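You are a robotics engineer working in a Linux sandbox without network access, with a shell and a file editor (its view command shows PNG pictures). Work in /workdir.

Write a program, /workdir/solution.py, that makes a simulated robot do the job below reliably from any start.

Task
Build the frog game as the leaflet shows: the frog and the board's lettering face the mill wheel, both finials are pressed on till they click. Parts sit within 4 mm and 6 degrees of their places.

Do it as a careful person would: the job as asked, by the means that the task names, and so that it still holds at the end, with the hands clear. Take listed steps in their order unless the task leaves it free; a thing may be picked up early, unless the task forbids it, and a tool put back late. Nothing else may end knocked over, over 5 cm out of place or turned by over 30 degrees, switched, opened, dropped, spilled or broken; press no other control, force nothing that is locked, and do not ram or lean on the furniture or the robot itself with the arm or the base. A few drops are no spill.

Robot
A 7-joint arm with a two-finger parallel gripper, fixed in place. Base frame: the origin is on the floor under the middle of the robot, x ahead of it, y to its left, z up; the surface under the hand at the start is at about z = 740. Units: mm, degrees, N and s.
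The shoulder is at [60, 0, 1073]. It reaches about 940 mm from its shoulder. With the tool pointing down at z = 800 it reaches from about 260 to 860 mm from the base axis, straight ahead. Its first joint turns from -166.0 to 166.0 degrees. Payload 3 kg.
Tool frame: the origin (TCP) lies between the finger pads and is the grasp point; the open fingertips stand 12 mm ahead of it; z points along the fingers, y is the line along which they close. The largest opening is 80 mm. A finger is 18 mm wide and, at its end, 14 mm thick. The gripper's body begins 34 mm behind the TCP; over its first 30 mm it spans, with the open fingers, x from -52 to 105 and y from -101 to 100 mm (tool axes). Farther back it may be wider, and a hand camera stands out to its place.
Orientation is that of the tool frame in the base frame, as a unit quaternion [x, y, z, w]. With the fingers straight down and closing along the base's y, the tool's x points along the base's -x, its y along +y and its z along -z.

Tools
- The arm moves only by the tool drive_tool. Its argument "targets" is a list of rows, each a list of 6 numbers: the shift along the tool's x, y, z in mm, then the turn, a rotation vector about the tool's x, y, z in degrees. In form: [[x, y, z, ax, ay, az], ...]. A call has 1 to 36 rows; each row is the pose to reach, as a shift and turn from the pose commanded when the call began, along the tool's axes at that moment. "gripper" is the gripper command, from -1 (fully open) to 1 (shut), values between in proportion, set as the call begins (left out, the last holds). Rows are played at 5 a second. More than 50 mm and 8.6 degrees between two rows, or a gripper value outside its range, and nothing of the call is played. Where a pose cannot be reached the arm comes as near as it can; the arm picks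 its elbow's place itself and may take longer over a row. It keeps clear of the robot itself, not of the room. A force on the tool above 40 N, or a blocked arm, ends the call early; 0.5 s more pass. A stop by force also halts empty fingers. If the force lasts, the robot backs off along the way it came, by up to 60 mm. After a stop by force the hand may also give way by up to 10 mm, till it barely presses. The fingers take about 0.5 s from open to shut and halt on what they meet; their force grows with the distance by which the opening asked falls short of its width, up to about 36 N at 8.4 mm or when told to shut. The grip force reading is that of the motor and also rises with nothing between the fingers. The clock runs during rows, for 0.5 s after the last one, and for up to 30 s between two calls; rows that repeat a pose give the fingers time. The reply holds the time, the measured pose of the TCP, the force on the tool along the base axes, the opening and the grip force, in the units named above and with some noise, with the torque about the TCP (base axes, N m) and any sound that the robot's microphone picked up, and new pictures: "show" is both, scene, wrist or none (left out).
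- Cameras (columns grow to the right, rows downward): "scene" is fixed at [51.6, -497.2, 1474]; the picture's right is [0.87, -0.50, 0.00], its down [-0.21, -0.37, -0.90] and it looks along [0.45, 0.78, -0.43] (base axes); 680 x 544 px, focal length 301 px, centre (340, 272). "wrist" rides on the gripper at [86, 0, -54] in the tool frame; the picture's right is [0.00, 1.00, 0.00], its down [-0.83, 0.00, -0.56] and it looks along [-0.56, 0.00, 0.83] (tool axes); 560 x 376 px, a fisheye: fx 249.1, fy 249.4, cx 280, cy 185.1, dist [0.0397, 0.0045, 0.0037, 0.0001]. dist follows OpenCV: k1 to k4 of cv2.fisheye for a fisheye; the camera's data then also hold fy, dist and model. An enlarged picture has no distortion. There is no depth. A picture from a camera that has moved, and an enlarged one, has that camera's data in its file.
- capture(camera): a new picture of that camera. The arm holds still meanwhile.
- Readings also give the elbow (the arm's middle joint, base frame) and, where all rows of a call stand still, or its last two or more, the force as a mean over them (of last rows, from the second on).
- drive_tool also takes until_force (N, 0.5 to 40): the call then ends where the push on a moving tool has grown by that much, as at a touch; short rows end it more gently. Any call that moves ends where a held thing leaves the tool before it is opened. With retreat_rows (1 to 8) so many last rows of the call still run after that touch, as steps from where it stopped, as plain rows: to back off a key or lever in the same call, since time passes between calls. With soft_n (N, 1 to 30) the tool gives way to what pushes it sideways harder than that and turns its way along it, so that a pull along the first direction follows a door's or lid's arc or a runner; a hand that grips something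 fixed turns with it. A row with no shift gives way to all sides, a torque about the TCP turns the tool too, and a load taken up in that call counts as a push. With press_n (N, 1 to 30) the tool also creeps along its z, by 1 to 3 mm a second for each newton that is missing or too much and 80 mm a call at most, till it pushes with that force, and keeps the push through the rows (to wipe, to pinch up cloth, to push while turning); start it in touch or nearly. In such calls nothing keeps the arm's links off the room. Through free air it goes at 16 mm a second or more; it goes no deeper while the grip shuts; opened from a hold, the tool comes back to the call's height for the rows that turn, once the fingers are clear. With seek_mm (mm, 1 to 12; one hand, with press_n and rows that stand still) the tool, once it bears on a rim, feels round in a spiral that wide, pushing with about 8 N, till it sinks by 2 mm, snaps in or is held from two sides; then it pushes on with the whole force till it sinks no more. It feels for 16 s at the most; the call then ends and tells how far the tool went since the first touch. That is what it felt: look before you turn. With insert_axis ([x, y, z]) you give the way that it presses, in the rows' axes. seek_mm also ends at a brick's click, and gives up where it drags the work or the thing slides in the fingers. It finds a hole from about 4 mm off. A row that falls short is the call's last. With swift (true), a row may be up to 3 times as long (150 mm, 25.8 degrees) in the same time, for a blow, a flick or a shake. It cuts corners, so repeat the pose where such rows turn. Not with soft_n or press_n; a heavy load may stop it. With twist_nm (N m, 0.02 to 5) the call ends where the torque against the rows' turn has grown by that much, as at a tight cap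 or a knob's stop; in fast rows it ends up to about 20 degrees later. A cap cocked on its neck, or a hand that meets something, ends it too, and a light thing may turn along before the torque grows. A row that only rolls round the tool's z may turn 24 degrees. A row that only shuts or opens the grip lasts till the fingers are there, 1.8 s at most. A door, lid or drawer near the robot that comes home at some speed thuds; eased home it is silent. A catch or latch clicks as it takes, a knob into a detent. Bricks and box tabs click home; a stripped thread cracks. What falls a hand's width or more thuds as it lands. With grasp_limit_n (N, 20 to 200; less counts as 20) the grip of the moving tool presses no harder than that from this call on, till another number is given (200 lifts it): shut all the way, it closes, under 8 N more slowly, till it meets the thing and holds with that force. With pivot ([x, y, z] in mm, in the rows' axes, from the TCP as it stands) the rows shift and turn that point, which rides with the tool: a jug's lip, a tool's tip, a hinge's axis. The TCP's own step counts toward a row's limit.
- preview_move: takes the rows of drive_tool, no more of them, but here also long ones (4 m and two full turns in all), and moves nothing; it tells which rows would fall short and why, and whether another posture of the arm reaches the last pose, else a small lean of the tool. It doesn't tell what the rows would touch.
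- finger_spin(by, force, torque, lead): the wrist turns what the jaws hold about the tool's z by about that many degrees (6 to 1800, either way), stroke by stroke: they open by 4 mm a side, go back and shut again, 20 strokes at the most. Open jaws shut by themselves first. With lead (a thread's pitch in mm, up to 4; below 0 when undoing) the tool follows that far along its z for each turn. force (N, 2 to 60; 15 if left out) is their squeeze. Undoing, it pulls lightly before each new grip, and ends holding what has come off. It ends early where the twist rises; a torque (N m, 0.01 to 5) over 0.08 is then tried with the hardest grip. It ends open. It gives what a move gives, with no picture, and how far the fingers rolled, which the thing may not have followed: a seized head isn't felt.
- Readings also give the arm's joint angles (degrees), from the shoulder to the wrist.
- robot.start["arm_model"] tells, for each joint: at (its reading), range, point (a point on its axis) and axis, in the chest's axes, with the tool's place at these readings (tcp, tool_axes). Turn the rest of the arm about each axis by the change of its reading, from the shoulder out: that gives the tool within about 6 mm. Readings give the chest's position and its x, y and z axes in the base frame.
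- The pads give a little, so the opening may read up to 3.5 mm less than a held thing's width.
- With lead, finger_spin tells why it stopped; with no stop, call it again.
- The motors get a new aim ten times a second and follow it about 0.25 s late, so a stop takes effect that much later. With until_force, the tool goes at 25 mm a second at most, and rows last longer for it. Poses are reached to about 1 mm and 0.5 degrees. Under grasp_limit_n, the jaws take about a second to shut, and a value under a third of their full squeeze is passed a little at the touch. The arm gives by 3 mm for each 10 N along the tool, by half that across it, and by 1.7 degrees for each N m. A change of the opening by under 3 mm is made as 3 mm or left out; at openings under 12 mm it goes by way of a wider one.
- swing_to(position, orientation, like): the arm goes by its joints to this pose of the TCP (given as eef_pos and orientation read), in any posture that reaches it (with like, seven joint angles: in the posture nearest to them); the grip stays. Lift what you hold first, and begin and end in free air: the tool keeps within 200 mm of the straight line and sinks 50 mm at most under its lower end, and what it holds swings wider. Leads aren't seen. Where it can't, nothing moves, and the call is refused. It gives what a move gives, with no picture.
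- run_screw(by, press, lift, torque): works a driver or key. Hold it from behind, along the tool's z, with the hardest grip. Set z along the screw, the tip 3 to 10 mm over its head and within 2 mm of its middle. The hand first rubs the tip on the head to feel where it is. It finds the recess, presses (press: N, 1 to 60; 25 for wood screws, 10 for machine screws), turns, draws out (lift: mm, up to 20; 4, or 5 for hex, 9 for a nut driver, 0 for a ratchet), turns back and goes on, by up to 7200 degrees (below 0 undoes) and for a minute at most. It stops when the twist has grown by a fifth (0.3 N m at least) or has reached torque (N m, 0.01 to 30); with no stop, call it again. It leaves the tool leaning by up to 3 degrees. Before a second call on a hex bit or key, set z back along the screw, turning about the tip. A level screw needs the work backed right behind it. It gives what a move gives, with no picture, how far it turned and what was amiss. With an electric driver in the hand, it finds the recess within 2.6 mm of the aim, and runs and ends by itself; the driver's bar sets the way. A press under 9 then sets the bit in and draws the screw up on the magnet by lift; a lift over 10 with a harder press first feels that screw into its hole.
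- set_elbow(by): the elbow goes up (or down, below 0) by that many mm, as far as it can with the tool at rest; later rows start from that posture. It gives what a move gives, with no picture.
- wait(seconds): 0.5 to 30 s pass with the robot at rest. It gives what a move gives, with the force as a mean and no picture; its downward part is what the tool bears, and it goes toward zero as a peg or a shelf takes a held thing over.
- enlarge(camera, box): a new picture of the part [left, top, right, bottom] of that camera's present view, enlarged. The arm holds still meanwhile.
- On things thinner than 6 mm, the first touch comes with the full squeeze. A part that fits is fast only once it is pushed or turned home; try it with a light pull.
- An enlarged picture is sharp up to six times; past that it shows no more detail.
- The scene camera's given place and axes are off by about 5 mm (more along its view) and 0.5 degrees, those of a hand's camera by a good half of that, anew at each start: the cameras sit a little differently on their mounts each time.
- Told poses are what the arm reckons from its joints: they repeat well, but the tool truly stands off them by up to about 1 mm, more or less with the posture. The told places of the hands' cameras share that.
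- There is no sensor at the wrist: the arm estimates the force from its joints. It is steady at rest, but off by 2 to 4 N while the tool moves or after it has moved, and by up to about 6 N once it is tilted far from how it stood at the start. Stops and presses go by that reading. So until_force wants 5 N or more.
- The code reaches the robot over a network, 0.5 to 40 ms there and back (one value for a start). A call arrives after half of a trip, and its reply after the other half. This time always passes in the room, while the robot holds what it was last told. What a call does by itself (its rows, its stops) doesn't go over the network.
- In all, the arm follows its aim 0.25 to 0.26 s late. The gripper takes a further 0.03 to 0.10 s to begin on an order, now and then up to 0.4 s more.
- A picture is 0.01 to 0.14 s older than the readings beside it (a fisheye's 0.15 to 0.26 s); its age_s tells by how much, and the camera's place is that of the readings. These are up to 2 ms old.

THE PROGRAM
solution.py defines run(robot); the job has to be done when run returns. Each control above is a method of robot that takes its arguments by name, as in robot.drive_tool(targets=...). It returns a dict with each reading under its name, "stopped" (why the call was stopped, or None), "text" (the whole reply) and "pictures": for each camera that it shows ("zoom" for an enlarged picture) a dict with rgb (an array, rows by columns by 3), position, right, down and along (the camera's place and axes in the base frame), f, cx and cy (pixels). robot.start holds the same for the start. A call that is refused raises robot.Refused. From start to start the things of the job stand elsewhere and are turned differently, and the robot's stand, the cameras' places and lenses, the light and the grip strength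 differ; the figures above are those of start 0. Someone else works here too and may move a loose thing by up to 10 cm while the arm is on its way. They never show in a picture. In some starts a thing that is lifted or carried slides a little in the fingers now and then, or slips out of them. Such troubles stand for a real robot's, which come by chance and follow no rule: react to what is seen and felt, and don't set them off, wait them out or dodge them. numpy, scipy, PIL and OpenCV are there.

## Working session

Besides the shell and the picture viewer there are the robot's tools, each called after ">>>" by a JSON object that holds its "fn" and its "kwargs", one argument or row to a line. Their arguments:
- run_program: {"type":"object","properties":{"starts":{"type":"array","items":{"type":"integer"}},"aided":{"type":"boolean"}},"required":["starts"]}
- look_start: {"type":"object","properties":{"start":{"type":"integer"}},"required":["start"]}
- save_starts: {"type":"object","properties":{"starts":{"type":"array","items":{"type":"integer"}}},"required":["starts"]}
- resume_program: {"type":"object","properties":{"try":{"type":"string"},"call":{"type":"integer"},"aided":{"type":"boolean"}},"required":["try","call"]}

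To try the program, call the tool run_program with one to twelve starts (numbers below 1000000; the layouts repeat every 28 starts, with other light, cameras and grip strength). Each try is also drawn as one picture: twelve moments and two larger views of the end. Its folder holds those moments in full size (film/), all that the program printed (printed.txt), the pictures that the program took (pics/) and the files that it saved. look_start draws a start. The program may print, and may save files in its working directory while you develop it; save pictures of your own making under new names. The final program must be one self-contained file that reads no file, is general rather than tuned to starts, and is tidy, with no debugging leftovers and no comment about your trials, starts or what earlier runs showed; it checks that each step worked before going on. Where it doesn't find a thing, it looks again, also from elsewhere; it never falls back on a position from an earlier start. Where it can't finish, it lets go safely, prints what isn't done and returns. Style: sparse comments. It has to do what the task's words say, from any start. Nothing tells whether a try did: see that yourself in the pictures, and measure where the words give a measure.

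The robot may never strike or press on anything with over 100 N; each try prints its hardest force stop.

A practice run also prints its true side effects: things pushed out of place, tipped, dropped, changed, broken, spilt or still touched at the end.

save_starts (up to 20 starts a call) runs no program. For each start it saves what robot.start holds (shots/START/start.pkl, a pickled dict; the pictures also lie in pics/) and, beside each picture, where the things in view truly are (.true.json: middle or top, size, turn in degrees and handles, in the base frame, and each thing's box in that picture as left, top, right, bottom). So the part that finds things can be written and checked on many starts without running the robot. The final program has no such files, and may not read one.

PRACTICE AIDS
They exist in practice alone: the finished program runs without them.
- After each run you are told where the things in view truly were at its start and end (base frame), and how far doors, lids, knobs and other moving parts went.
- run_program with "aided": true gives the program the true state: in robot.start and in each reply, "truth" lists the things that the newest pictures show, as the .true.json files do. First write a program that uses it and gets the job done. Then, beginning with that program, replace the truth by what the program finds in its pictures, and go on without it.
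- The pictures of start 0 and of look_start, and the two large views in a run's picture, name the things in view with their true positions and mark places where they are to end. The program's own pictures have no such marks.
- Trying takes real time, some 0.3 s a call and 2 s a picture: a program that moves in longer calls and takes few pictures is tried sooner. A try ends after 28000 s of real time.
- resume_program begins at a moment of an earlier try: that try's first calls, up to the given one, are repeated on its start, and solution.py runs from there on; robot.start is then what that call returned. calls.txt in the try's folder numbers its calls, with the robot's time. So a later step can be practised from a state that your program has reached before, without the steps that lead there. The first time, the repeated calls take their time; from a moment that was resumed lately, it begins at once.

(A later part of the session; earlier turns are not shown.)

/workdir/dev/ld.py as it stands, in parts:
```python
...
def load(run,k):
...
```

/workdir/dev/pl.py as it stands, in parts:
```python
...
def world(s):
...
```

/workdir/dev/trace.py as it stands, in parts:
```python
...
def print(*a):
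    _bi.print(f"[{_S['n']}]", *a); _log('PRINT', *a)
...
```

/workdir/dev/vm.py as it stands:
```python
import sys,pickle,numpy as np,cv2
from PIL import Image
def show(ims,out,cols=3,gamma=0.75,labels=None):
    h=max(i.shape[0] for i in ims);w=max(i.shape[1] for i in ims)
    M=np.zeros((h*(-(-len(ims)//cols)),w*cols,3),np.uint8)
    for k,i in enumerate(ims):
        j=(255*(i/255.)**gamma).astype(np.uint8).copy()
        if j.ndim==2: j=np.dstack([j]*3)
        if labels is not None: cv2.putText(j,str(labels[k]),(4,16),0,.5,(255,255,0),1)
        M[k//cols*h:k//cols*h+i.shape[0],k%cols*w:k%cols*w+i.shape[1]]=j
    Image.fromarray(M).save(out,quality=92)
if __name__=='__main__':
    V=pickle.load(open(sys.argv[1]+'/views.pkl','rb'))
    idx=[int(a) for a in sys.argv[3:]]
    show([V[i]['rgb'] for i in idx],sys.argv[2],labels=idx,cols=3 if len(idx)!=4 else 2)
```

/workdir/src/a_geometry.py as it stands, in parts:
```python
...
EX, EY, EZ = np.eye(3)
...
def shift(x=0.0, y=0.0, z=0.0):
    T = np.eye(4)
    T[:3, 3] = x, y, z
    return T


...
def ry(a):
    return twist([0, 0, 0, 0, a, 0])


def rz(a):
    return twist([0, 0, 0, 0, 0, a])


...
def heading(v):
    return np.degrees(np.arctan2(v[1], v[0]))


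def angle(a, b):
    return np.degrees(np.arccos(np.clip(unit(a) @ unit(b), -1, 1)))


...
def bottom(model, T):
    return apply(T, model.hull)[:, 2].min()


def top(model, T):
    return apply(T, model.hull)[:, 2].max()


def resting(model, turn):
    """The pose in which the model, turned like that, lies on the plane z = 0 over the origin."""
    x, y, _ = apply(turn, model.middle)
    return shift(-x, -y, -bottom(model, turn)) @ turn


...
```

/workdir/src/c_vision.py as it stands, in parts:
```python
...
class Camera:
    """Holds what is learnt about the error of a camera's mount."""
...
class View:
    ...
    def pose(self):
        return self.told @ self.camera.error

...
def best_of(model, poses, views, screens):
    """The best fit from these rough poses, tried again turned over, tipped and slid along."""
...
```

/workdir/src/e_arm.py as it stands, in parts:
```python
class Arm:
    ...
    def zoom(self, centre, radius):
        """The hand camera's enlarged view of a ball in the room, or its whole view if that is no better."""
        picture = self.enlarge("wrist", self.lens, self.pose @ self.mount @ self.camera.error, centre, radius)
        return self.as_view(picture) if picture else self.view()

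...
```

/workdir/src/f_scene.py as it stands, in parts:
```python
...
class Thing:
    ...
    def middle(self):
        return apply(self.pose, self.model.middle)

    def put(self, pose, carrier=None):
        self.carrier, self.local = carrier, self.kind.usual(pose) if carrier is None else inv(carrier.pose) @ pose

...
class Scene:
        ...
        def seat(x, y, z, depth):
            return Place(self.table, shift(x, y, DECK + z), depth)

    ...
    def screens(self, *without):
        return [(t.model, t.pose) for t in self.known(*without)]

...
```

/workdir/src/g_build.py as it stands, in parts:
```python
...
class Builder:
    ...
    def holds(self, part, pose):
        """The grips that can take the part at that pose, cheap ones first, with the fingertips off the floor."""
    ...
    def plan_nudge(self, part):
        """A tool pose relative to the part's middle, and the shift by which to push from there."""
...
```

View /workdir/runs/033_start100/film.png

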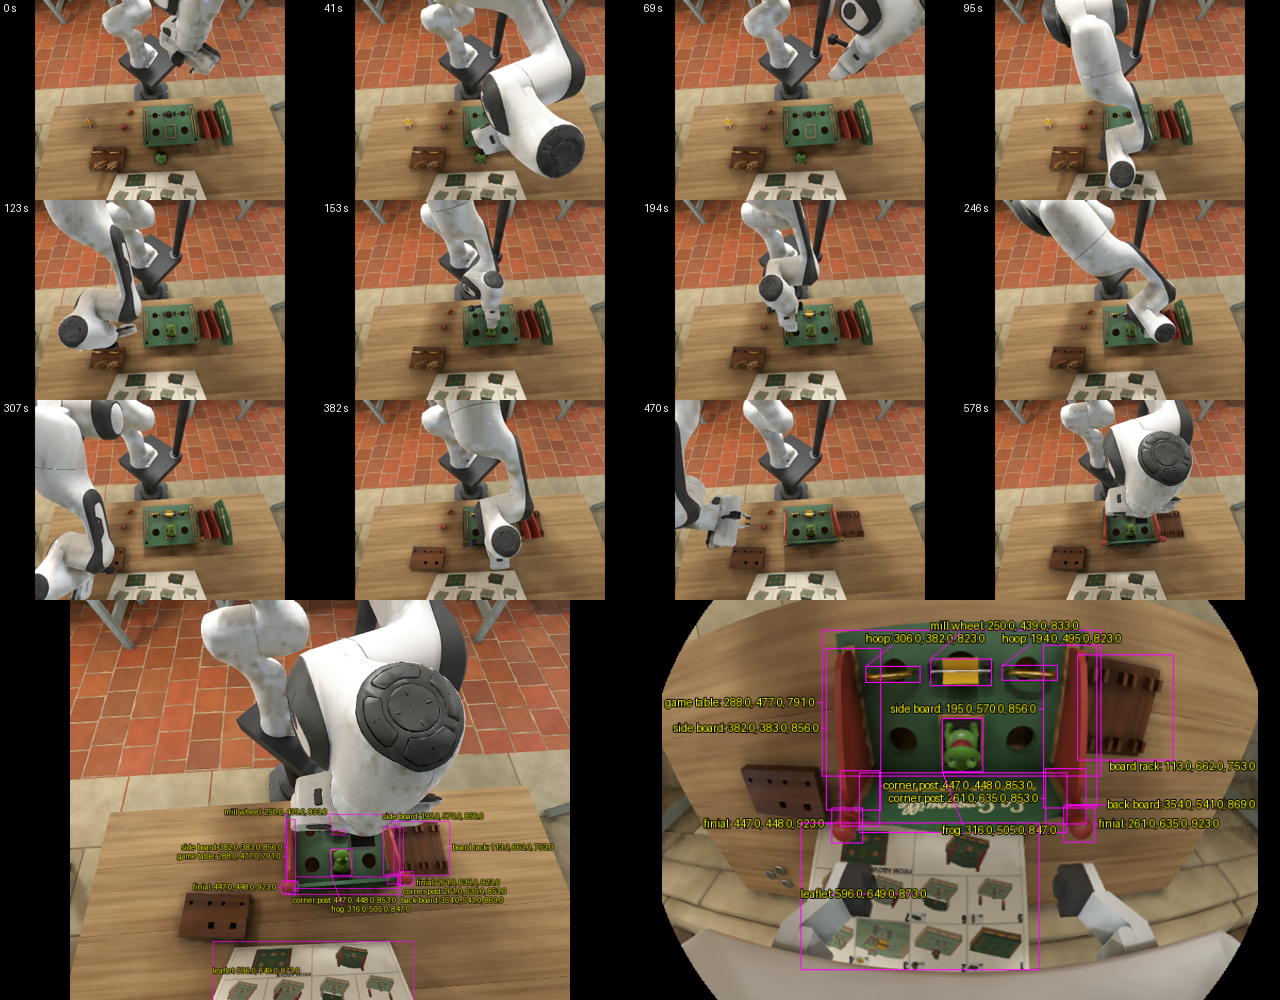

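>>> {"fn": "run_program", "kwargs": {
  "starts": [102,103,104,105,106,107,108,109,110,111],
  "aided": false
}}

```text
start 102: the program ran to its end; ended at 584 s after 508 calls; force stops 0; side effects: none; picture: runs/034_start102/film.png
truly, at the start (base frame, mm): game table middle [383.0, 514.0, 791.0], turned -45.0 degrees; corner post middle [640.0, 425.0, 808.0], turned -40.0 degrees; hoop middle [613.0, 376.0, 779.0], turned -40.0 degrees; corner post middle [686.0, 387.0, 808.0], turned -40.0 degrees; hoop middle [682.0, 319.0, 779.0], turned -40.0 degrees; back board middle [174.0, 726.0, 807.0], turned 38.0 degrees; side board middle [206.0, 685.0, 794.0], turned -52.0 degrees; side board middle [238.0, 644.0, 794.0], turned -52.0 degrees; frog middle [498.0, 331.0, 777.0], turned 160.0 degrees; mill wheel middle [559.0, 229.0, 754.0], turned -73.0 degrees; finial middle [612.0, 74.0, 754.0], turned -88.0 degrees; finial middle [360.0, 319.0, 754.0], turned 114.0 degrees; post holder middle [667.0, 371.0, 751.0], turned -40.0 degrees
truly, at the end (base frame, mm): game table middle [383.0, 514.0, 791.0], turned -45.0 degrees; corner post middle [356.0, 672.0, 853.0], turned -135.0 degrees; hoop middle [289.0, 532.0, 823.0], turned 135.0 degrees; corner post middle [542.0, 484.0, 853.0], turned 45.0 degrees; hoop middle [401.0, 419.0, 823.0], turned -46.0 degrees; back board middle [449.0, 578.0, 869.0], turned -45.0 degrees; side board middle [476.0, 419.0, 856.0], turned -45.0 degrees; side board middle [290.0, 607.0, 856.0], turned -45.0 degrees; frog middle [411.0, 541.0, 847.0], turned -45.0 degrees; mill wheel middle [346.0, 475.0, 833.0], turned -45.0 degrees; finial middle [542.0, 484.0, 923.0], turned -44.0 degrees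; finial middle [356.0, 672.0, 923.0], turned 19.0 degrees; post holder middle [667.0, 371.0, 751.0], turned -40.0 degrees; leaflet middle [611.0, 736.0, 873.0], turned -36.0 degrees
The frog game is built.

start 103: the program ran to its end; ended at 546 s after 494 calls; force stops 0; side effects: none; picture: runs/034_start103/film.png
truly, at the start (base frame, mm): game table middle [322.0, 554.0, 791.0], turned 17.0 degrees; corner post middle [541.0, 426.0, 808.0], turned -15.0 degrees; hoop middle [536.0, 370.0, 779.0], turned -15.0 degrees; corner post middle [599.0, 410.0, 808.0], turned -15.0 degrees; hoop middle [623.0, 346.0, 779.0], turned -15.0 degrees; back board middle [163.0, 861.0, 807.0], turned 18.0 degrees; side board middle [179.0, 812.0, 794.0], turned -72.0 degrees; side board middle [195.0, 762.0, 794.0], turned -72.0 degrees; frog middle [465.0, 298.0, 777.0], turned 34.0 degrees; mill wheel middle [437.0, 227.0, 754.0], turned -45.0 degrees; finial middle [558.0, 167.0, 754.0], turned 79.0 degrees; finial middle [633.0, 187.0, 754.0], turned -100.0 degrees
truly, at the end (base frame, mm): game table middle [322.0, 554.0, 791.0], turned 17.0 degrees; corner post middle [168.0, 603.0, 853.0], turned 16.0 degrees; hoop middle [261.0, 479.0, 823.0], turned 17.0 degrees; corner post middle [421.0, 681.0, 853.0], turned 17.0 degrees; hoop middle [413.0, 526.0, 823.0], turned -163.0 degrees; back board middle [295.0, 642.0, 869.0], turned 17.0 degrees; side board middle [448.0, 593.0, 856.0], turned 17.0 degrees; side board middle [195.0, 515.0, 856.0], turned 17.0 degrees; frog middle [310.0, 591.0, 847.0], turned 17.0 degrees; mill wheel middle [337.0, 502.0, 833.0], turned 17.0 degrees; finial middle [168.0, 603.0, 923.0], turned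 -27.0 degrees; finial middle [421.0, 681.0, 923.0], turned -29.0 degrees; leaflet middle [547.0, 788.0, 873.0], turned -51.0 degrees; board rack middle [180.0, 811.0, 753.0], turned -72.0 degrees; post holder middle [587.0, 387.0, 751.0], turned -15.0 degrees
The frog game is built.

start 104: the program ran to its end; ended at 610 s after 532 calls; force stops 0; side effects: none; picture: runs/034_start104/film.png
truly, at the start (base frame, mm): game table middle [478.0, 493.0, 791.0], turned -26.0 degrees; corner post middle [710.0, 357.0, 808.0], turned -45.0 degrees; hoop middle [678.0, 311.0, 779.0], turned -45.0 degrees; corner post middle [753.0, 314.0, 808.0], turned -45.0 degrees; hoop middle [742.0, 247.0, 779.0], turned -45.0 degrees; back board middle [202.0, 719.0, 807.0], turned 28.0 degrees; side board middle [226.0, 673.0, 794.0], turned -62.0 degrees; side board middle [250.0, 627.0, 794.0], turned -62.0 degrees; frog middle [567.0, 184.0, 777.0], turned -130.0 degrees; mill wheel middle [657.0, 65.0, 754.0], turned -30.0 degrees; finial middle [601.0, 274.0, 754.0], turned -140.0 degrees; finial middle [761.0, 138.0, 754.0], turned -156.0 degrees
truly, at the end (base frame, mm): game table middle [478.0, 493.0, 791.0], turned -26.0 degrees; corner post middle [399.0, 633.0, 853.0], turned 154.0 degrees; hoop middle [382.0, 479.0, 823.0], turned 154.0 degrees; corner post middle [637.0, 518.0, 853.0], turned -26.0 degrees; hoop middle [527.0, 409.0, 823.0], turned 154.0 degrees; back board middle [518.0, 575.0, 869.0], turned -26.0 degrees; side board middle [596.0, 435.0, 856.0], turned -26.0 degrees; side board middle [359.0, 549.0, 856.0], turned -26.0 degrees; frog middle [495.0, 528.0, 847.0], turned -26.0 degrees; mill wheel middle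 [455.0, 444.0, 833.0], turned 154.0 degrees; finial middle [399.0, 633.0, 923.0], turned -170.0 degrees; finial middle [637.0, 518.0, 923.0], turned -55.0 degrees; leaflet middle [639.0, 750.0, 873.0], turned -47.0 degrees; post holder middle [731.0, 300.0, 751.0], turned -45.0 degrees
finial: the fingers did not close on it
The frog game is built.

start 105: the program ran to its end; ended at 545 s after 472 calls; force stops 0; side effects: none; picture: runs/034_start105/film.png
truly, at the start (base frame, mm): game table middle [360.0, 425.0, 791.0], turned 46.0 degrees; corner post middle [632.0, 401.0, 808.0], turned -46.0 degrees; hoop middle [600.0, 355.0, 779.0], turned -46.0 degrees; corner post middle [674.0, 358.0, 808.0], turned -46.0 degrees; hoop middle [663.0, 291.0, 779.0], turned -46.0 degrees; back board middle [196.0, 651.0, 807.0], turned 18.0 degrees; side board middle [212.0, 602.0, 794.0], turned -72.0 degrees; side board middle [228.0, 552.0, 794.0], turned -72.0 degrees; frog middle [422.0, 208.0, 777.0], turned 131.0 degrees; mill wheel middle [542.0, 127.0, 754.0], turned 42.0 degrees; finial middle [537.0, 302.0, 754.0], turned -32.0 degrees; finial middle [717.0, 109.0, 754.0], turned 30.0 degrees
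truly, at the end (base frame, mm): game table middle [360.0, 425.0, 791.0], turned 46.0 degrees; corner post middle [202.0, 395.0, 853.0], turned 46.0 degrees; hoop middle [343.0, 330.0, 823.0], turned 46.0 degrees; corner post middle [386.0, 584.0, 853.0], turned -134.0 degrees; hoop middle [454.0, 445.0, 823.0], turned -134.0 degrees; back board middle [294.0, 489.0, 869.0], turned 46.0 degrees; side board middle [452.0, 520.0, 856.0], turned 46.0 degrees; side board middle [267.0, 330.0, 856.0], turned 46.0 degrees; frog middle [332.0, 452.0, 847.0], turned 46.0 degrees; mill wheel middle [399.0, 387.0, 833.0], turned 45.0 degrees; finial middle [386.0, 584.0, 923.0], turned -1.0 degrees; finial middle [202.0, 395.0, 923.0], turned 76.0 degrees; board rack middle [212.0, 601.0, 753.0], turned -72.0 degrees; leaflet middle [527.0, 728.0, 873.0], turned -46.0 degrees; post holder middle [653.0, 344.0, 751.0], turned -46.0 degrees
The frog game is built.

start 106: the program ran to its end; ended at 547 s after 480 calls; force stops 0; side effects: none; picture: runs/034_start106/film.png
truly, at the start (base frame, mm): game table middle [334.0, 542.0, 791.0], turned 28.0 degrees; corner post middle [562.0, 458.0, 808.0], turned -38.0 degrees; hoop middle [536.0, 408.0, 779.0], turned -38.0 degrees; corner post middle [610.0, 421.0, 808.0], turned -38.0 degrees; hoop middle [607.0, 353.0, 779.0], turned -38.0 degrees; back board middle [97.0, 784.0, 807.0], turned 42.0 degrees; side board middle [132.0, 746.0, 794.0], turned -48.0 degrees; side board middle [167.0, 708.0, 794.0], turned -48.0 degrees; frog middle [462.0, 279.0, 777.0], turned -62.0 degrees; mill wheel middle [575.0, 220.0, 754.0], turned -60.0 degrees; finial middle [392.0, 311.0, 754.0], turned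 36.0 degrees; finial middle [471.0, 372.0, 754.0], turned 108.0 degrees; post holder middle [590.0, 404.0, 751.0], turned -38.0 degrees
truly, at the end (base frame, mm): game table middle [334.0, 542.0, 791.0], turned 28.0 degrees; corner post middle [174.0, 562.0, 853.0], turned -152.0 degrees; hoop middle [288.0, 457.0, 823.0], turned 28.0 degrees; corner post middle [408.0, 685.0, 853.0], turned -152.0 degrees; hoop middle [430.0, 532.0, 823.0], turned -152.0 degrees; back board middle [291.0, 623.0, 869.0], turned 28.0 degrees; side board middle [451.0, 603.0, 856.0], turned 28.0 degrees; side board middle [217.0, 481.0, 856.0], turned 28.0 degrees; frog middle [315.0, 577.0, 847.0], turned 28.0 degrees; mill wheel middle [358.0, 494.0, 833.0], turned -153.0 degrees; finial middle [408.0, 685.0, 923.0], turned -31.0 degrees; finial middle [174.0, 562.0, 923.0], turned 68.0 degrees; post holder middle [590.0, 404.0, 751.0], turned -38.0 degrees; leaflet middle [571.0, 799.0, 873.0], turned -42.0 degrees
The frog game is built.

start 107: the program ran to its end; ended at 627 s after 514 calls; force stops 0; side effects: none; picture: runs/034_start107/film.png
truly, at the start (base frame, mm): game table middle [325.0, 540.0, 791.0], turned -126.0 degrees; corner post middle [543.0, 463.0, 808.0], turned -32.0 degrees; hoop middle [522.0, 411.0, 779.0], turned -32.0 degrees; corner post middle [593.0, 432.0, 808.0], turned -32.0 degrees; hoop middle [598.0, 364.0, 779.0], turned -32.0 degrees; back board middle [143.0, 801.0, 807.0], turned 11.0 degrees; side board middle [153.0, 750.0, 794.0], turned -79.0 degrees; side board middle [163.0, 699.0, 794.0], turned -79.0 degrees; frog middle [450.0, 227.0, 777.0], turned -39.0 degrees; mill wheel middle [541.0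, 206.0, 754.0], turned 89.0 degrees; finial middle [395.0, 319.0, 754.0], turned 177.0 degrees; finial middle [618.0, 159.0, 754.0], turned 52.0 degrees
truly, at the end (base frame, mm): game table middle [325.0, 540.0, 791.0], turned -126.0 degrees; corner post middle [477.0, 594.0, 853.0], turned -125.0 degrees; hoop middle [327.0, 637.0, 823.0], turned 54.0 degrees; corner post middle [324.0, 379.0, 853.0], turned -35.0 degrees; hoop middle [235.0, 506.0, 823.0], turned -126.0 degrees; back board middle [401.0, 487.0, 869.0], turned -125.0 degrees; side board middle [249.0, 433.0, 856.0], turned -126.0 degrees; side board middle [402.0, 648.0, 856.0], turned -126.0 degrees; frog middle [357.0, 517.0, 847.0], turned -125.0 degrees; mill wheel middle [281.0, 572.0, 833.0], turned -125.0 degrees; finial middle [324.0, 379.0, 923.0], turned -89.0 degrees; finial middle [477.0, 594.0, 923.0], turned -96.0 degrees; leaflet middle [572.0, 761.0, 873.0], turned -60.0 degrees; board rack middle [153.0, 750.0, 753.0], turned -79.0 degrees; post holder middle [576.0, 413.0, 751.0], turned -32.0 degrees
The frog game is built.

start 108: the program ran to its end; ended at 548 s after 487 calls; force stops 0; side effects: none; picture: runs/034_start108/film.png
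truly, at the start (base frame, mm): game table middle [436.0, 538.0, 791.0], turned -37.0 degrees; corner post middle [686.0, 472.0, 808.0], turned -40.0 degrees; hoop middle [658.0, 424.0, 779.0], turned -40.0 degrees; corner post middle [732.0, 433.0, 808.0], turned -40.0 degrees; hoop middle [726.0, 365.0, 779.0], turned -40.0 degrees; back board middle [165.0, 733.0, 807.0], turned 54.0 degrees; side board middle [208.0, 703.0, 794.0], turned -36.0 degrees; side board middle [250.0, 672.0, 794.0], turned -36.0 degrees; frog middle [576.0, 221.0, 777.0], turned -74.0 degrees; mill wheel middle [780.0, 204.0, 754.0], turned 118.0 degrees; finial middle [688.0, 164.0, 754.0], turned -110.0 degrees; finial middle [651.0, 295.0, 754.0], turned 130.0 degrees
truly, at the end (base frame, mm): game table middle [436.0, 538.0, 791.0], turned -37.0 degrees; corner post middle [384.0, 691.0, 853.0], turned 54.0 degrees; hoop middle [339.0, 542.0, 823.0], turned 143.0 degrees; corner post middle [596.0, 534.0, 853.0], turned 144.0 degrees; hoop middle [468.0, 448.0, 823.0], turned -37.0 degrees; back board middle [490.0, 612.0, 869.0], turned -36.0 degrees; side board middle [541.0, 459.0, 856.0], turned -37.0 degrees; side board middle [329.0, 616.0, 856.0], turned -36.0 degrees; frog middle [459.0, 570.0, 847.0], turned -36.0 degrees; mill wheel middle [403.0, 495.0, 833.0], turned 143.0 degrees; finial middle [596.0, 534.0, 923.0], turned -82.0 degrees; finial middle [384.0, 691.0, 923.0], turned -82.0 degrees; leaflet middle [588.0, 800.0, 873.0], turned -60.0 degrees; board rack middle [208.0, 703.0, 753.0], turned -36.0 degrees; post holder middle [711.0, 417.0, 751.0], turned -40.0 degrees
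mill wheel: it is not where it was
The frog game is built.

start 109: the program ran to its end; ended at 522 s after 476 calls; force stops 0; side effects: none; picture: runs/034_start109/film.png
truly, at the start (base frame, mm): game table middle [443.0, 479.0, 791.0], turned -142.0 degrees; corner post middle [669.0, 428.0, 808.0], turned -52.0 degrees; hoop middle [632.0, 386.0, 779.0], turned -52.0 degrees; corner post middle [706.0, 380.0, 808.0], turned -52.0 degrees; hoop middle [687.0, 315.0, 779.0], turned -52.0 degrees; back board middle [236.0, 685.0, 807.0], turned 16.0 degrees; side board middle [250.0, 635.0, 794.0], turned -74.0 degrees; side board middle [265.0, 585.0, 794.0], turned -74.0 degrees; frog middle [569.0, 287.0, 777.0], turned -56.0 degrees; mill wheel middle [707.0, 157.0, 754.0], turned -78.0 degrees; finial middle [764.0, 99.0, 754.0], turned -99.0 degrees; finial middle [768.0, 254.0, 754.0], turned 111.0 degrees
truly, at the end (base frame, mm): game table middle [443.0, 479.0, 791.0], turned -142.0 degrees; corner post middle [604.0, 489.0, 853.0], turned 38.0 degrees; hoop middle [472.0, 571.0, 823.0], turned -142.0 degrees; corner post middle [397.0, 325.0, 853.0], turned -141.0 degrees; hoop middle [347.0, 471.0, 823.0], turned -142.0 degrees; back board middle [501.0, 407.0, 869.0], turned -142.0 degrees; side board middle [340.0, 396.0, 856.0], turned -142.0 degrees; side board middle [546.0, 562.0, 856.0], turned -142.0 degrees; frog middle [468.0, 448.0, 847.0], turned -142.0 degrees; mill wheel middle [410.0, 522.0, 833.0], turned 38.0 degrees; finial middle [604.0, 489.0, 923.0], turned -172.0 degrees; finial middle [397.0, 325.0, 923.0], turned 9.0 degrees; board rack middle [250.0, 635.0, 753.0], turned -74.0 degrees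; post holder middle [683.0, 369.0, 751.0], turned -52.0 degrees; leaflet middle [681.0, 738.0, 873.0], turned -43.0 degrees
The frog game is built.

start 110: the program ran to its end; ended at 610 s after 507 calls; force stops 0; side effects: none; picture: runs/034_start110/film.png
truly, at the start (base frame, mm): game table middle [695.0, 2.0, 791.0], turned -81.0 degrees; corner post middle [831.0, -250.0, 808.0], turned -104.0 degrees; hoop middle [775.0, -246.0, 779.0], turned -104.0 degrees; corner post middle [816.0, -308.0, 808.0], turned -104.0 degrees; hoop middle [753.0, -334.0, 779.0], turned -104.0 degrees; back board middle [764.0, 320.0, 807.0], turned -2.0 degrees; side board middle [762.0, 268.0, 794.0], turned -92.0 degrees; side board middle [760.0, 216.0, 794.0], turned -92.0 degrees; frog middle [579.0, -218.0, 777.0], turned -20.0 degrees; mill wheel middle [674.0, -382.0, 754.0], turned 88.0 degrees; finial middle [668.0, -264.0, 754.0], turned 80.0 degrees; finial middle [609.0, -324.0, 754.0], turned 11.0 degrees
truly, at the end (base frame, mm): game table middle [695.0, 2.0, 791.0], turned -81.0 degrees; corner post middle [765.0, 147.0, 853.0], turned -81.0 degrees; hoop middle [629.0, 72.0, 823.0], turned 99.0 degrees; corner post middle [807.0, -113.0, 853.0], turned -80.0 degrees; hoop middle [654.0, -85.0, 823.0], turned 99.0 degrees; back board middle [786.0, 17.0, 869.0], turned -81.0 degrees; side board middle [717.0, -128.0, 856.0], turned -81.0 degrees; side board middle [673.0, 132.0, 856.0], turned -81.0 degrees; frog middle [734.0, 8.0, 847.0], turned -81.0 degrees; mill wheel middle [642.0, -6.0, 833.0], turned 99.0 degrees; finial middle [807.0, -113.0, 923.0], turned -119.0 degrees; finial middle [765.0, 147.0, 923.0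], turned -126.0 degrees; board rack middle [762.0, 268.0, 753.0], turned -92.0 degrees
The frog game is built.

start 111: the program ran to its end; ended at 2604 s after 1534 calls; force stops 0; side effects: none; picture: runs/034_start111/film.png
truly, at the start (base frame, mm): game table middle [356.0, 536.0, 791.0], turned -35.0 degrees; corner post middle [613.0, 464.0, 808.0], turned -29.0 degrees; hoop middle [595.0, 411.0, 779.0], turned -29.0 degrees; corner post middle [665.0, 435.0, 808.0], turned -29.0 degrees; hoop middle [674.0, 367.0, 779.0], turned -29.0 degrees; back board middle [101.0, 769.0, 807.0], turned 40.0 degrees; side board middle [134.0, 729.0, 794.0], turned -50.0 degrees; side board middle [168.0, 689.0, 794.0], turned -50.0 degrees; frog middle [716.0, 235.0, 777.0], turned -157.0 degrees; mill wheel middle [625.0, 184.0, 754.0], turned -115.0 degrees; finial middle [479.0, 263.0, 754.0], turned -154.0 degrees; finial middle [614.0, 276.0, 754.0], turned -163.0 degrees
truly, at the end (base frame, mm): game table middle [356.0, 536.0, 791.0], turned -35.0 degrees; corner post middle [300.0, 687.0, 854.0], turned -35.0 degrees; hoop middle [259.0, 538.0, 823.0], turned -35.0 degrees; corner post middle [517.0, 536.0, 853.0], turned -36.0 degrees; hoop middle [390.0, 446.0, 823.0], turned -35.0 degrees; back board middle [408.0, 612.0, 869.0], turned -35.0 degrees; side board middle [134.0, 729.0, 794.0], turned -50.0 degrees; side board middle [201.0, 636.0, 780.0], turned -42.0 degrees; frog middle [378.0, 569.0, 847.0], turned -35.0 degrees; mill wheel middle [326.0, 491.0, 833.0], turned -35.0 degrees; finial middle [479.0, 263.0, 754.0], turned -154.0 degrees; finial middle [614.0, 276.0, 754.0], turned -163.0 degrees; board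 rack middle [134.0, 729.0, 753.0], turned -50.0 degrees
side board: it slipped out of the fingers
Not done: side board, side board, finial, finial.
```

View /workdir/runs/034_start111/film.png

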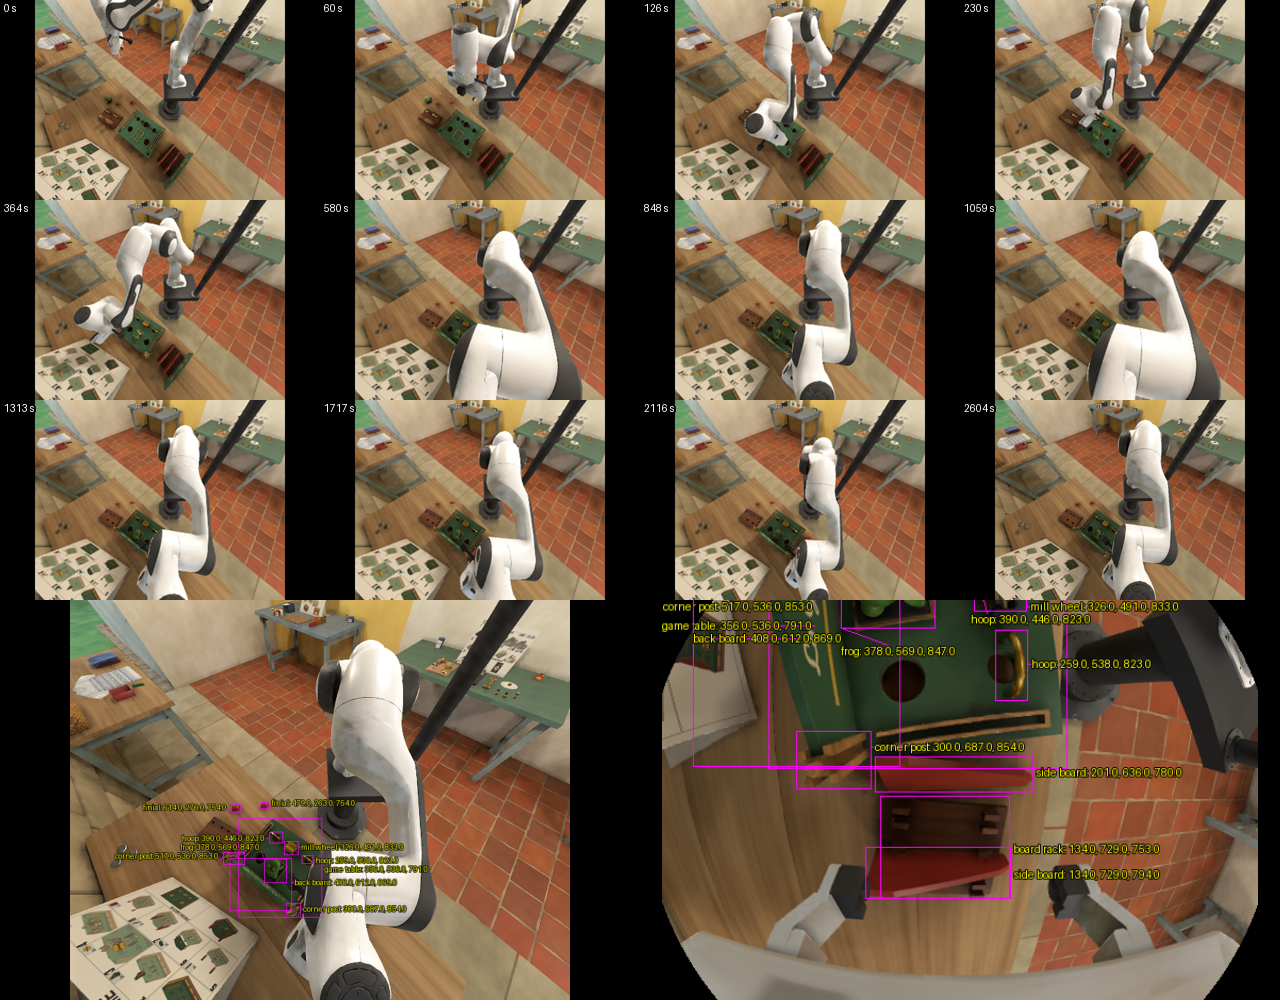

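```bash
cd /workdir && wc -l runs/034_start111/calls.txt && sed -n '330,440p' runs/034_start111/calls.txt | cut -c1-110; ls runs/034_start111/pics | wc -l
```

```text
1534 runs/034_start111/calls.txt
330 410.8 s drive_tool
331 412.3 s drive_tool
332 413.3 s wait
333 413.3 s enlarge
334 413.3 s enlarge
335 418.1 s swing_to
336 419.1 s wait
337 419.1 s capture
338 421.6 s drive_tool
339 422.6 s wait
340 422.6 s enlarge
341 422.6 s capture
342 424.1 s drive_tool
343 426.0 s drive_tool
344 426.7 s drive_tool
345 427.8 s drive_tool
346 429.1 s drive_tool
347 430.1 s wait
348 430.1 s enlarge
349 430.2 s enlarge
350 432.6 s drive_tool
351 433.7 s drive_tool
352 435.1 s drive_tool
353 437.4 s swing_to
354 438.8 s drive_tool
355 439.8 s wait
356 439.8 s capture
357 441.2 s swing_to
358 442.2 s wait
359 442.2 s capture
360 444.7 s swing_to
361 445.7 s wait
362 445.7 s capture
363 451.6 s swing_to
364 452.6 s wait
365 452.6 s capture
366 453.9 s swing_to
367 454.9 s wait
368 454.9 s capture
369 457.4 s swing_to
370 458.4 s wait
371 458.4 s capture
372 460.0 s swing_to
373 461.0 s wait
374 461.0 s capture
375 471.2 s swing_to
376 472.2 s wait
377 472.2 s enlarge
378 475.1 s swing_to
379 476.1 s wait
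380 476.1 s enlarge
381 479.0 s swing_to
382 480.0 s wait
383 480.0 s enlarge
384 490.9 s swing_to
385 491.9 s wait
386 491.9 s capture
387 492.1 s enlarge
388 492.3 s enlarge
389 492.3 s enlarge
390 492.4 s enlarge
391 492.4 s enlarge
392 492.6 s enlarge
393 492.6 s enlarge
394 492.7 s enlarge
395 492.7 s enlarge
396 492.8 s enlarge
397 492.8 s enlarge
398 492.9 s enlarge
399 492.9 s enlarge
400 493.0 s enlarge
401 493.0 s enlarge
402 496.2 s swing_to
403 497.2 s wait
404 497.2 s enlarge
405 507.6 s swing_to
406 510.0 s drive_tool
407 511.0 s wait
408 511.0 s enlarge
409 512.7 s drive_tool
410 514.6 s drive_tool
411 515.3 s drive_tool
412 517.6 s drive_tool
413 518.6 s drive_tool
414 521.3 s drive_tool
415 523.7 s swing_to
416 524.7 s wait
417 524.7 s capture
418 527.1 s swing_to
419 528.1 s wait
420 528.1 s capture
421 530.2 s swing_to
422 531.2 s wait
423 531.2 s capture
424 537.0 s swing_to
425 538.0 s wait
426 538.0 s capture
427 539.5 s swing_to
428 540.5 s wait
429 540.6 s capture
430 543.0 s swing_to
431 544.0 s wait
432 544.0 s capture
433 546.2 s swing_to
434 547.2 s wait
435 547.2 s capture
436 557.7 s swing_to
437 558.7 s wait
438 558.7 s enlarge
439 561.6 s swing_to
440 562.6 s wait
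946
```

```bash
cd /workdir && ls runs/034_start111/pics | sed -n '330,420p' | grep png | tr '\n' ' '; echo; cat dev/rb.py; cat dev/pl.py; ls dev
```

```text
1430_wrist.png 1433_wrist.png 1436_wrist.png 1439_wrist.png 1442_wrist.png 1445_wrist.png 1448_wrist.png 1451_zoom.png 1454_zoom.png 1457_zoom.png 1460_zoom.png 1465_zoom.png 146_zoom.png 1474_wrist.png 1477_wrist.png 147_zoom.png 1480_wrist.png 1483_wrist.png 1486_wrist.png 1489_wrist.png 1492_wrist.png 1495_zoom.png 1498_zoom.png 1501_zoom.png 1504_zoom.png 1508_zoom.png 1517_wrist.png 1520_wrist.png 1523_wrist.png 1526_wrist.png 1529_wrist.png 152_wrist.png 1532_wrist.png 1535_wrist.png 1539_zoom.png 1542_zoom.png 1545_zoom.png 1548_zoom.png 1552_zoom.png 155_zoom.png 1561_wrist.png 1564_wrist.png 1567_wrist.png 156_wrist.png 1570_wrist.png 1573_wrist.png 
from pl import *
def case(i,s):
    rng=np.random.default_rng(100*s+i);b=world(s);sc=b.scene;p=sc.parts[i]
    if any(t.pose is None for t in sc.fixtures) or p.pose is None: return None,None
    for q in sc.parts[:i]: q.put(q.seat.pose,q.seat.stand)
    A,B=p.middle,p.seat.pose[:3,3]
    for k in range(900):
        c=A+rng.uniform(0,1)*(B-A)+np.r_[rng.normal(0,35+k/15,2),0]
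        lie=FROG.falls[2+s//4%2] if p.kind is FROG else p.kind.lies[rng.integers(2) if p.kind in(SIDE,BACK) else 0]
        T=shift(*c[:2],sc.floor(c))@resting(p.model,rz(rng.uniform(0,360))@lie)
        if sc.floor(c)>800 and p.kind is not FINIAL: T=raised(T,max(0,(p.kind is not HOOP)*6))
        if p.kind is FROG and sc.floor(c)>745: continue
        if all(distance(p.model,raised(T,1.5),*o,2)>0 for o in sc.screens(p)) and sc.inland(c)>-25: break
    p.put(T);p.fallen=True
    return b,p
if __name__=='__main__':
  for i in map(int,sys.argv[1].split(',')):
    for s in eval(sys.argv[2]):
        b,p=case(i,s)
        if not b: continue
        t=time.time();h=next(b.holds(p,p.pose),None);r,z=norm(p.middle[:2]),p.middle[2]
        import re
        o=sim(b,p,lambda:p.seated);o=re.sub(r' ?\(?\d+s\)?','',o).replace('None','B').replace('post holder','H').replace('board rack','R')
        print('ok ' if p.seated else 'BAD',i,s,f'r{r:.0f} z{z:.0f}','' if h else 'nohold',o,f'{time.time()-t:.0f}s',flush=True)
from ld import *
import json
def world(s):
    st=pickle.load(open(f'/workdir/shots/{s}/start.pkl','rb'))
    class R:
        start=st
        def capture(s,camera): return st
    b=Builder(R());sc=b.scene
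    tr=[]
    for f in glob.glob(f'/workdir/shots/{s}/pics/*.true.json'):
        j=json.load(open(f));tr+=j if isinstance(j,list) else j['things']
    tr=list({(t['name'],tuple(t['centre'])):t for t in tr}.values())
    def P(t):
        T=shift(*t['centre'])@rz(t['yaw'])
        if t['name']=='mill wheel': return T
        if t['name']=='finial': T=T@ry(90)
        return T@shift(z=-t['size'][2]/2)
    by=lambda n:[P(t) for t in tr if t['name']==n]
    sc.table.put(by('game table')[0])
    if by('back board'): sc.rack.put(by('back board')[0]@inv(sc.parts[6].local))
    h=by('hoop')
    if len(h)==2: H=h[0].copy();H[:3,3]=(h[0][:3,3]+h[1][:3,3])/2;sc.holder.put(H@shift(0,30,-5.5))
    sc.leaflet.put(pickle.load(open('/workdir/dev/leaf.pkl','rb'))[s])
    for p,T in zip(sc.parts[:1],by('frog')): p.put(raised(T,.5))
    for p,T in zip(sc.parts[1:2],by('mill wheel')): p.put(raised(T,.4))
    for p,T in zip(sc.parts[-2:],by('finial')): p.put(T)
    for t in sc.known(): sc.ground+=list(apply(t.pose,t.model.hull)[:,:2])
    return b
def state(run,k):
    d=load(run,k);b=world(int(run.split('start')[1])%28);sc=b.scene
    for t,(n,T) in zip(sc.fixtures+sc.parts,d['things']):
        t.carrier=None;t.local=T
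    return b,d
def tell(b,p):
    t=time.time();out=f' {p.name[:2]} '
    c=b.route(p,p.pose)
    if not c: return out+f'NONE({time.time()-t:.0f}s)'
    out+='%.0f:%d%s'%(c.cost,angle(c.grip.at(p.pose)[:3,2],-EZ)+.5,'L'*int(c.grip.lean[2,2]<.999))
    if c.place.stand is not p.seat.stand: out+=f'[w{c.grip.width:.0f} via {c.place.stand and c.place.stand.name} {angle(c.place.pose[:3,2],EZ):.0f} {time.time()-t:.0f}s]'
    return out

def sim(b,p,until):
    out=''
    for _ in range(6):
        if until(): break
        t=time.time();c=b.route(p,p.pose)
        out+=f' {p.name[:2]}'
        if not c:
            d=b.plan_nudge(p)
            if not d: return out+' NONE'
            out+=f' DRAG{norm(d[1]):.0f}({time.time()-t:.0f}s)';p.put(shift(*d[1])@p.pose);continue
        out+='%.0f:%d%s'%(c.cost,angle(c.grip.at(p.pose)[:3,2],-EZ)+.5,'L'*int(c.grip.lean[2,2]<.999))
        if c.place.stand is not p.seat.stand: out+=f'[w{c.grip.width:.0f}>{c.place.stand and c.place.stand.name} {angle(c.place.pose[:3,2],EZ):.0f} {time.time()-t:.0f}s]'
        p.put(c.place.settled(p.model),c.place.stand);p.detour=p.fallen=False
    return out
if __name__=='__main__':
  for s in map(int,sys.argv[1:]) if sys.argv[1:] else range(28):
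    b=world(s);out=[f'{s:2d}:']
    def aside(p): p.detour=True;out.append(' ASIDE'+sim(b,p,lambda:not p.detour))
    b.put_aside=aside
    for p in b.scene.parts:
        if p.kind is POST or p.kind is BACK: b.share_seats(p);b.fetch_finials(p)
        if p.pose is not None: b.share_seats(p)
        out.append(f' {p.name[:4]} ?' if p.pose is None else sim(b,p,lambda:p.seated))
        p.put(p.seat.pose,p.seat.stand)
    print(''.join(out),flush=True)
base0.py
col.py
colours.py
det.py
dr.py
ed.py
fix7.npy
held.py
ld.py
leaf.pkl
m_more.py
m_parts.py
m_table.py
mh.py
pl.py
rb.py
res.py
shape.py
sr.sh
st.py
t.py
t1.py
t2.py
t3.py
top.py
trace.py
tri.py
vm.py
x_collect.py
x_drop.py
x_side.py
```

```bash
cd /workdir && cat dev/ld.py && python3 - <<'E'
import glob,cv2,numpy as np
fs=sorted(glob.glob('runs/034_start111/pics/*zoom.png'),key=lambda f:int(f.split('/')[-1].split('_')[0]))
n=lambda f:int(f.split('/')[-1].split('_')[0])
print([n(f) for f in fs if 340<n(f)<520])
sel=[f for f in fs if 370<n(f)<386]+[f for f in fs if 402<n(f)<450]+fs[-5:-2]
ims=[]
for f in sel[:12]:
    im=cv2.resize(cv2.imread(f),(380,380));cv2.putText(im,str(n(f)),(5,20),0,.7,(0,255,255),2);ims.append(im)
while len(ims)%4: ims.append(0*ims[0])
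cv2.imwrite('v/a.jpg',np.vstack([np.hstack(ims[i:i+4]) for i in range(0,len(ims),4)]))
E
```

```text
import sys,pickle,glob,time
sys.path.insert(0,'/workdir/dev')
for _f in sorted(glob.glob('/workdir/src/[a-z]_*.py')): exec(open(_f).read())
from vm import show
np.set_printoptions(precision=2,suppress=True,linewidth=170)
KIND={k.name:k for k in (TABLE,RACK,HOLDER,LEAFLET,FROG,WHEEL,HOOP,POST,BACK,SIDE,FINIAL)}
def load(run,k):
    d=pickle.load(open(glob.glob(f'/workdir/runs/{run}/f{k:03d}.pkl')[0],'rb'))
    V=[]
    for v in d['views']:
        cam=Camera();cam.error=v.get('error',d['error']);S=v.get('screens',[d['T']])
        S=[(hand_model(round(d['gap'])),S[0])]+[(ROD,T) for T in S[1:]] if v.get('fixed') else [(gripper_model(round(d['gap'])),S[0])]
        V.append(View(dict(v,rgb=cv2.imdecode(v['rgb'],1)[...,::-1].copy()),cam,S))
    d['views']=V
    ref=d['guess'] if d['guess'] is not None else d['pose']
    d['screens']=[(KIND[n].model,T) for n,T in d['things'] if T is not None and not(n==d['name'] and min(apart(T,ref)[0],apart(T,d['pose'])[0])<20)]
    return d
def overlay(view,items,screens=(),s=1):
    im=cv2.resize(view.lens['rgb'],None,fx=s,fy=s,interpolation=cv2.INTER_CUBIC).copy()
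    for m,T in items:
        i,o=visible_edges(m,T,view,screens)
        for u,oo in zip(view.project(apply(T,m.points[i])),o):
            u=(u+.5)*s-.5
            cv2.circle(im,(int(u[0]*16),int(u[1]*16)),10,(0,255,255) if oo else (0,0,255),-1,cv2.LINE_AA,4)
    return im
[341, 350, 351, 357, 359, 360, 369, 370, 376, 384, 385, 415, 418, 421, 426, 427, 428, 429, 430, 431, 432, 433, 434, 435, 436, 437, 438, 439, 440, 443, 447, 479, 482, 485, 489, 493]
```

View /workdir/v/a.jpg

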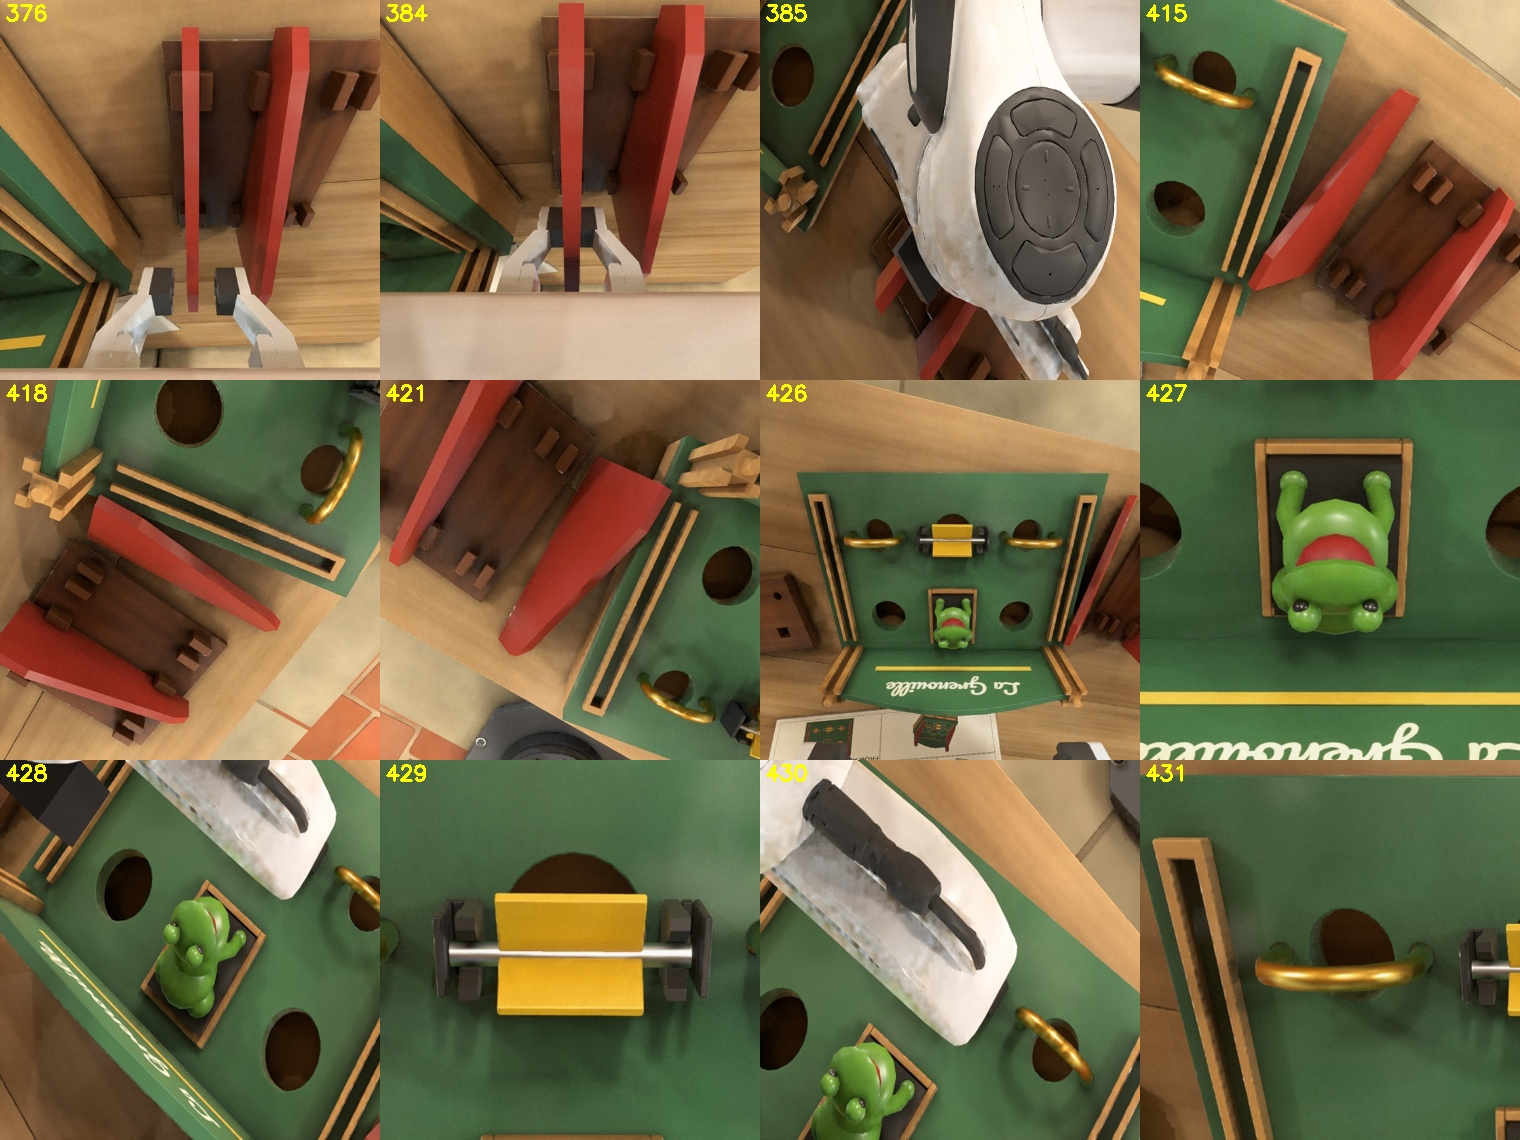

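```bash
cd /workdir/dev && cat > c111.py <<'E'
from pl import *
R='/workdir/runs/034_start111/pics/'
def pic(n,kind='zoom'):
    j=json.load(open(f'{R}{n:03d}_{kind}.json'));j['rgb']=cv2.imread(f'{R}{n:03d}_{kind}.png')[...,::-1].copy()
    return j
def setup(ns=(415,418,421)):
    b=world(111%28);sc=b.scene
    for q in sc.parts[:7]: q.put(q.seat.pose,q.seat.stand)
    p=min(sc.parts[7:9],key=lambda q:q.middle[1])
    V=[View(pic(n),Camera()) for n in ns]
    starts=[shift(200,637,740)@resting(p.model,rz(a)@ry(t)) for a in(-55,-48,-42) for t in (15,25,35,45)]
    f=best_of(p.model,starts,V,sc.screens(p));p.put(f.pose);p.fallen=True
    print(f.merit,p.middle,'lean',angle(f.pose[:3,2],EZ),'yaw',heading(f.pose[:3,1])-90,'bottom',bottom(p.model,f.pose),'top',top(p.model,f.pose))
    return b,p
if __name__=='__main__':
    print(json.load(open(R+'415_zoom.json')).keys())
    setup((479,482,485));setup((1539,1542,1545))
    b,p=setup();sc=b.scene
    print('holds',len(list(b.holds(p,p.pose))))
    d=b.plan_nudge(p);print('nudge',d and (d[0],d[1]))
    tw=[q for q in sc.parts[7:9] if q is not p][0]
    print(p.seat.pose[:3,3],tw.seat.pose[:3,3])
    tw.put(tw.seat.pose,tw.seat.stand)
    print('holds without twin',len(list(b.holds(p,p.pose))))
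E
python3 c111.py
```

```text
dict_keys(['position', 'right', 'down', 'along', 'f', 'cx', 'cy', 'age_s'])
0.4090233834278932 [199.83 635.21 779.76] lean 30.011817671429903 yaw -42.46862163235432 bottom 735.8563609291755 top 823.7436384254692
0.41995848497037525 [199.77 635.3  779.19] lean 30.005824059834254 yaw -42.46721745903406 bottom 735.32168490334 top 823.1416585845361
0.4225722137896903 [199.97 635.36 779.32] lean 30.09683547825882 yaw -42.49349088030864 bottom 735.6004417892126 top 823.1021917057368
holds 0
nudge (array([[ 0.7 , -0.64,  0.31, 34.8 ],
       [-0.59, -0.77, -0.26, 36.4 ],
       [ 0.41,  0.  , -0.91, 44.5 ],
       [ 0.  ,  0.  ,  0.  ,  1.  ]]), array([-17.61, -17.74,   0.  ]))
[247.71 611.83 810.  ] [464.29 460.17 810.  ]
holds without twin 0
```

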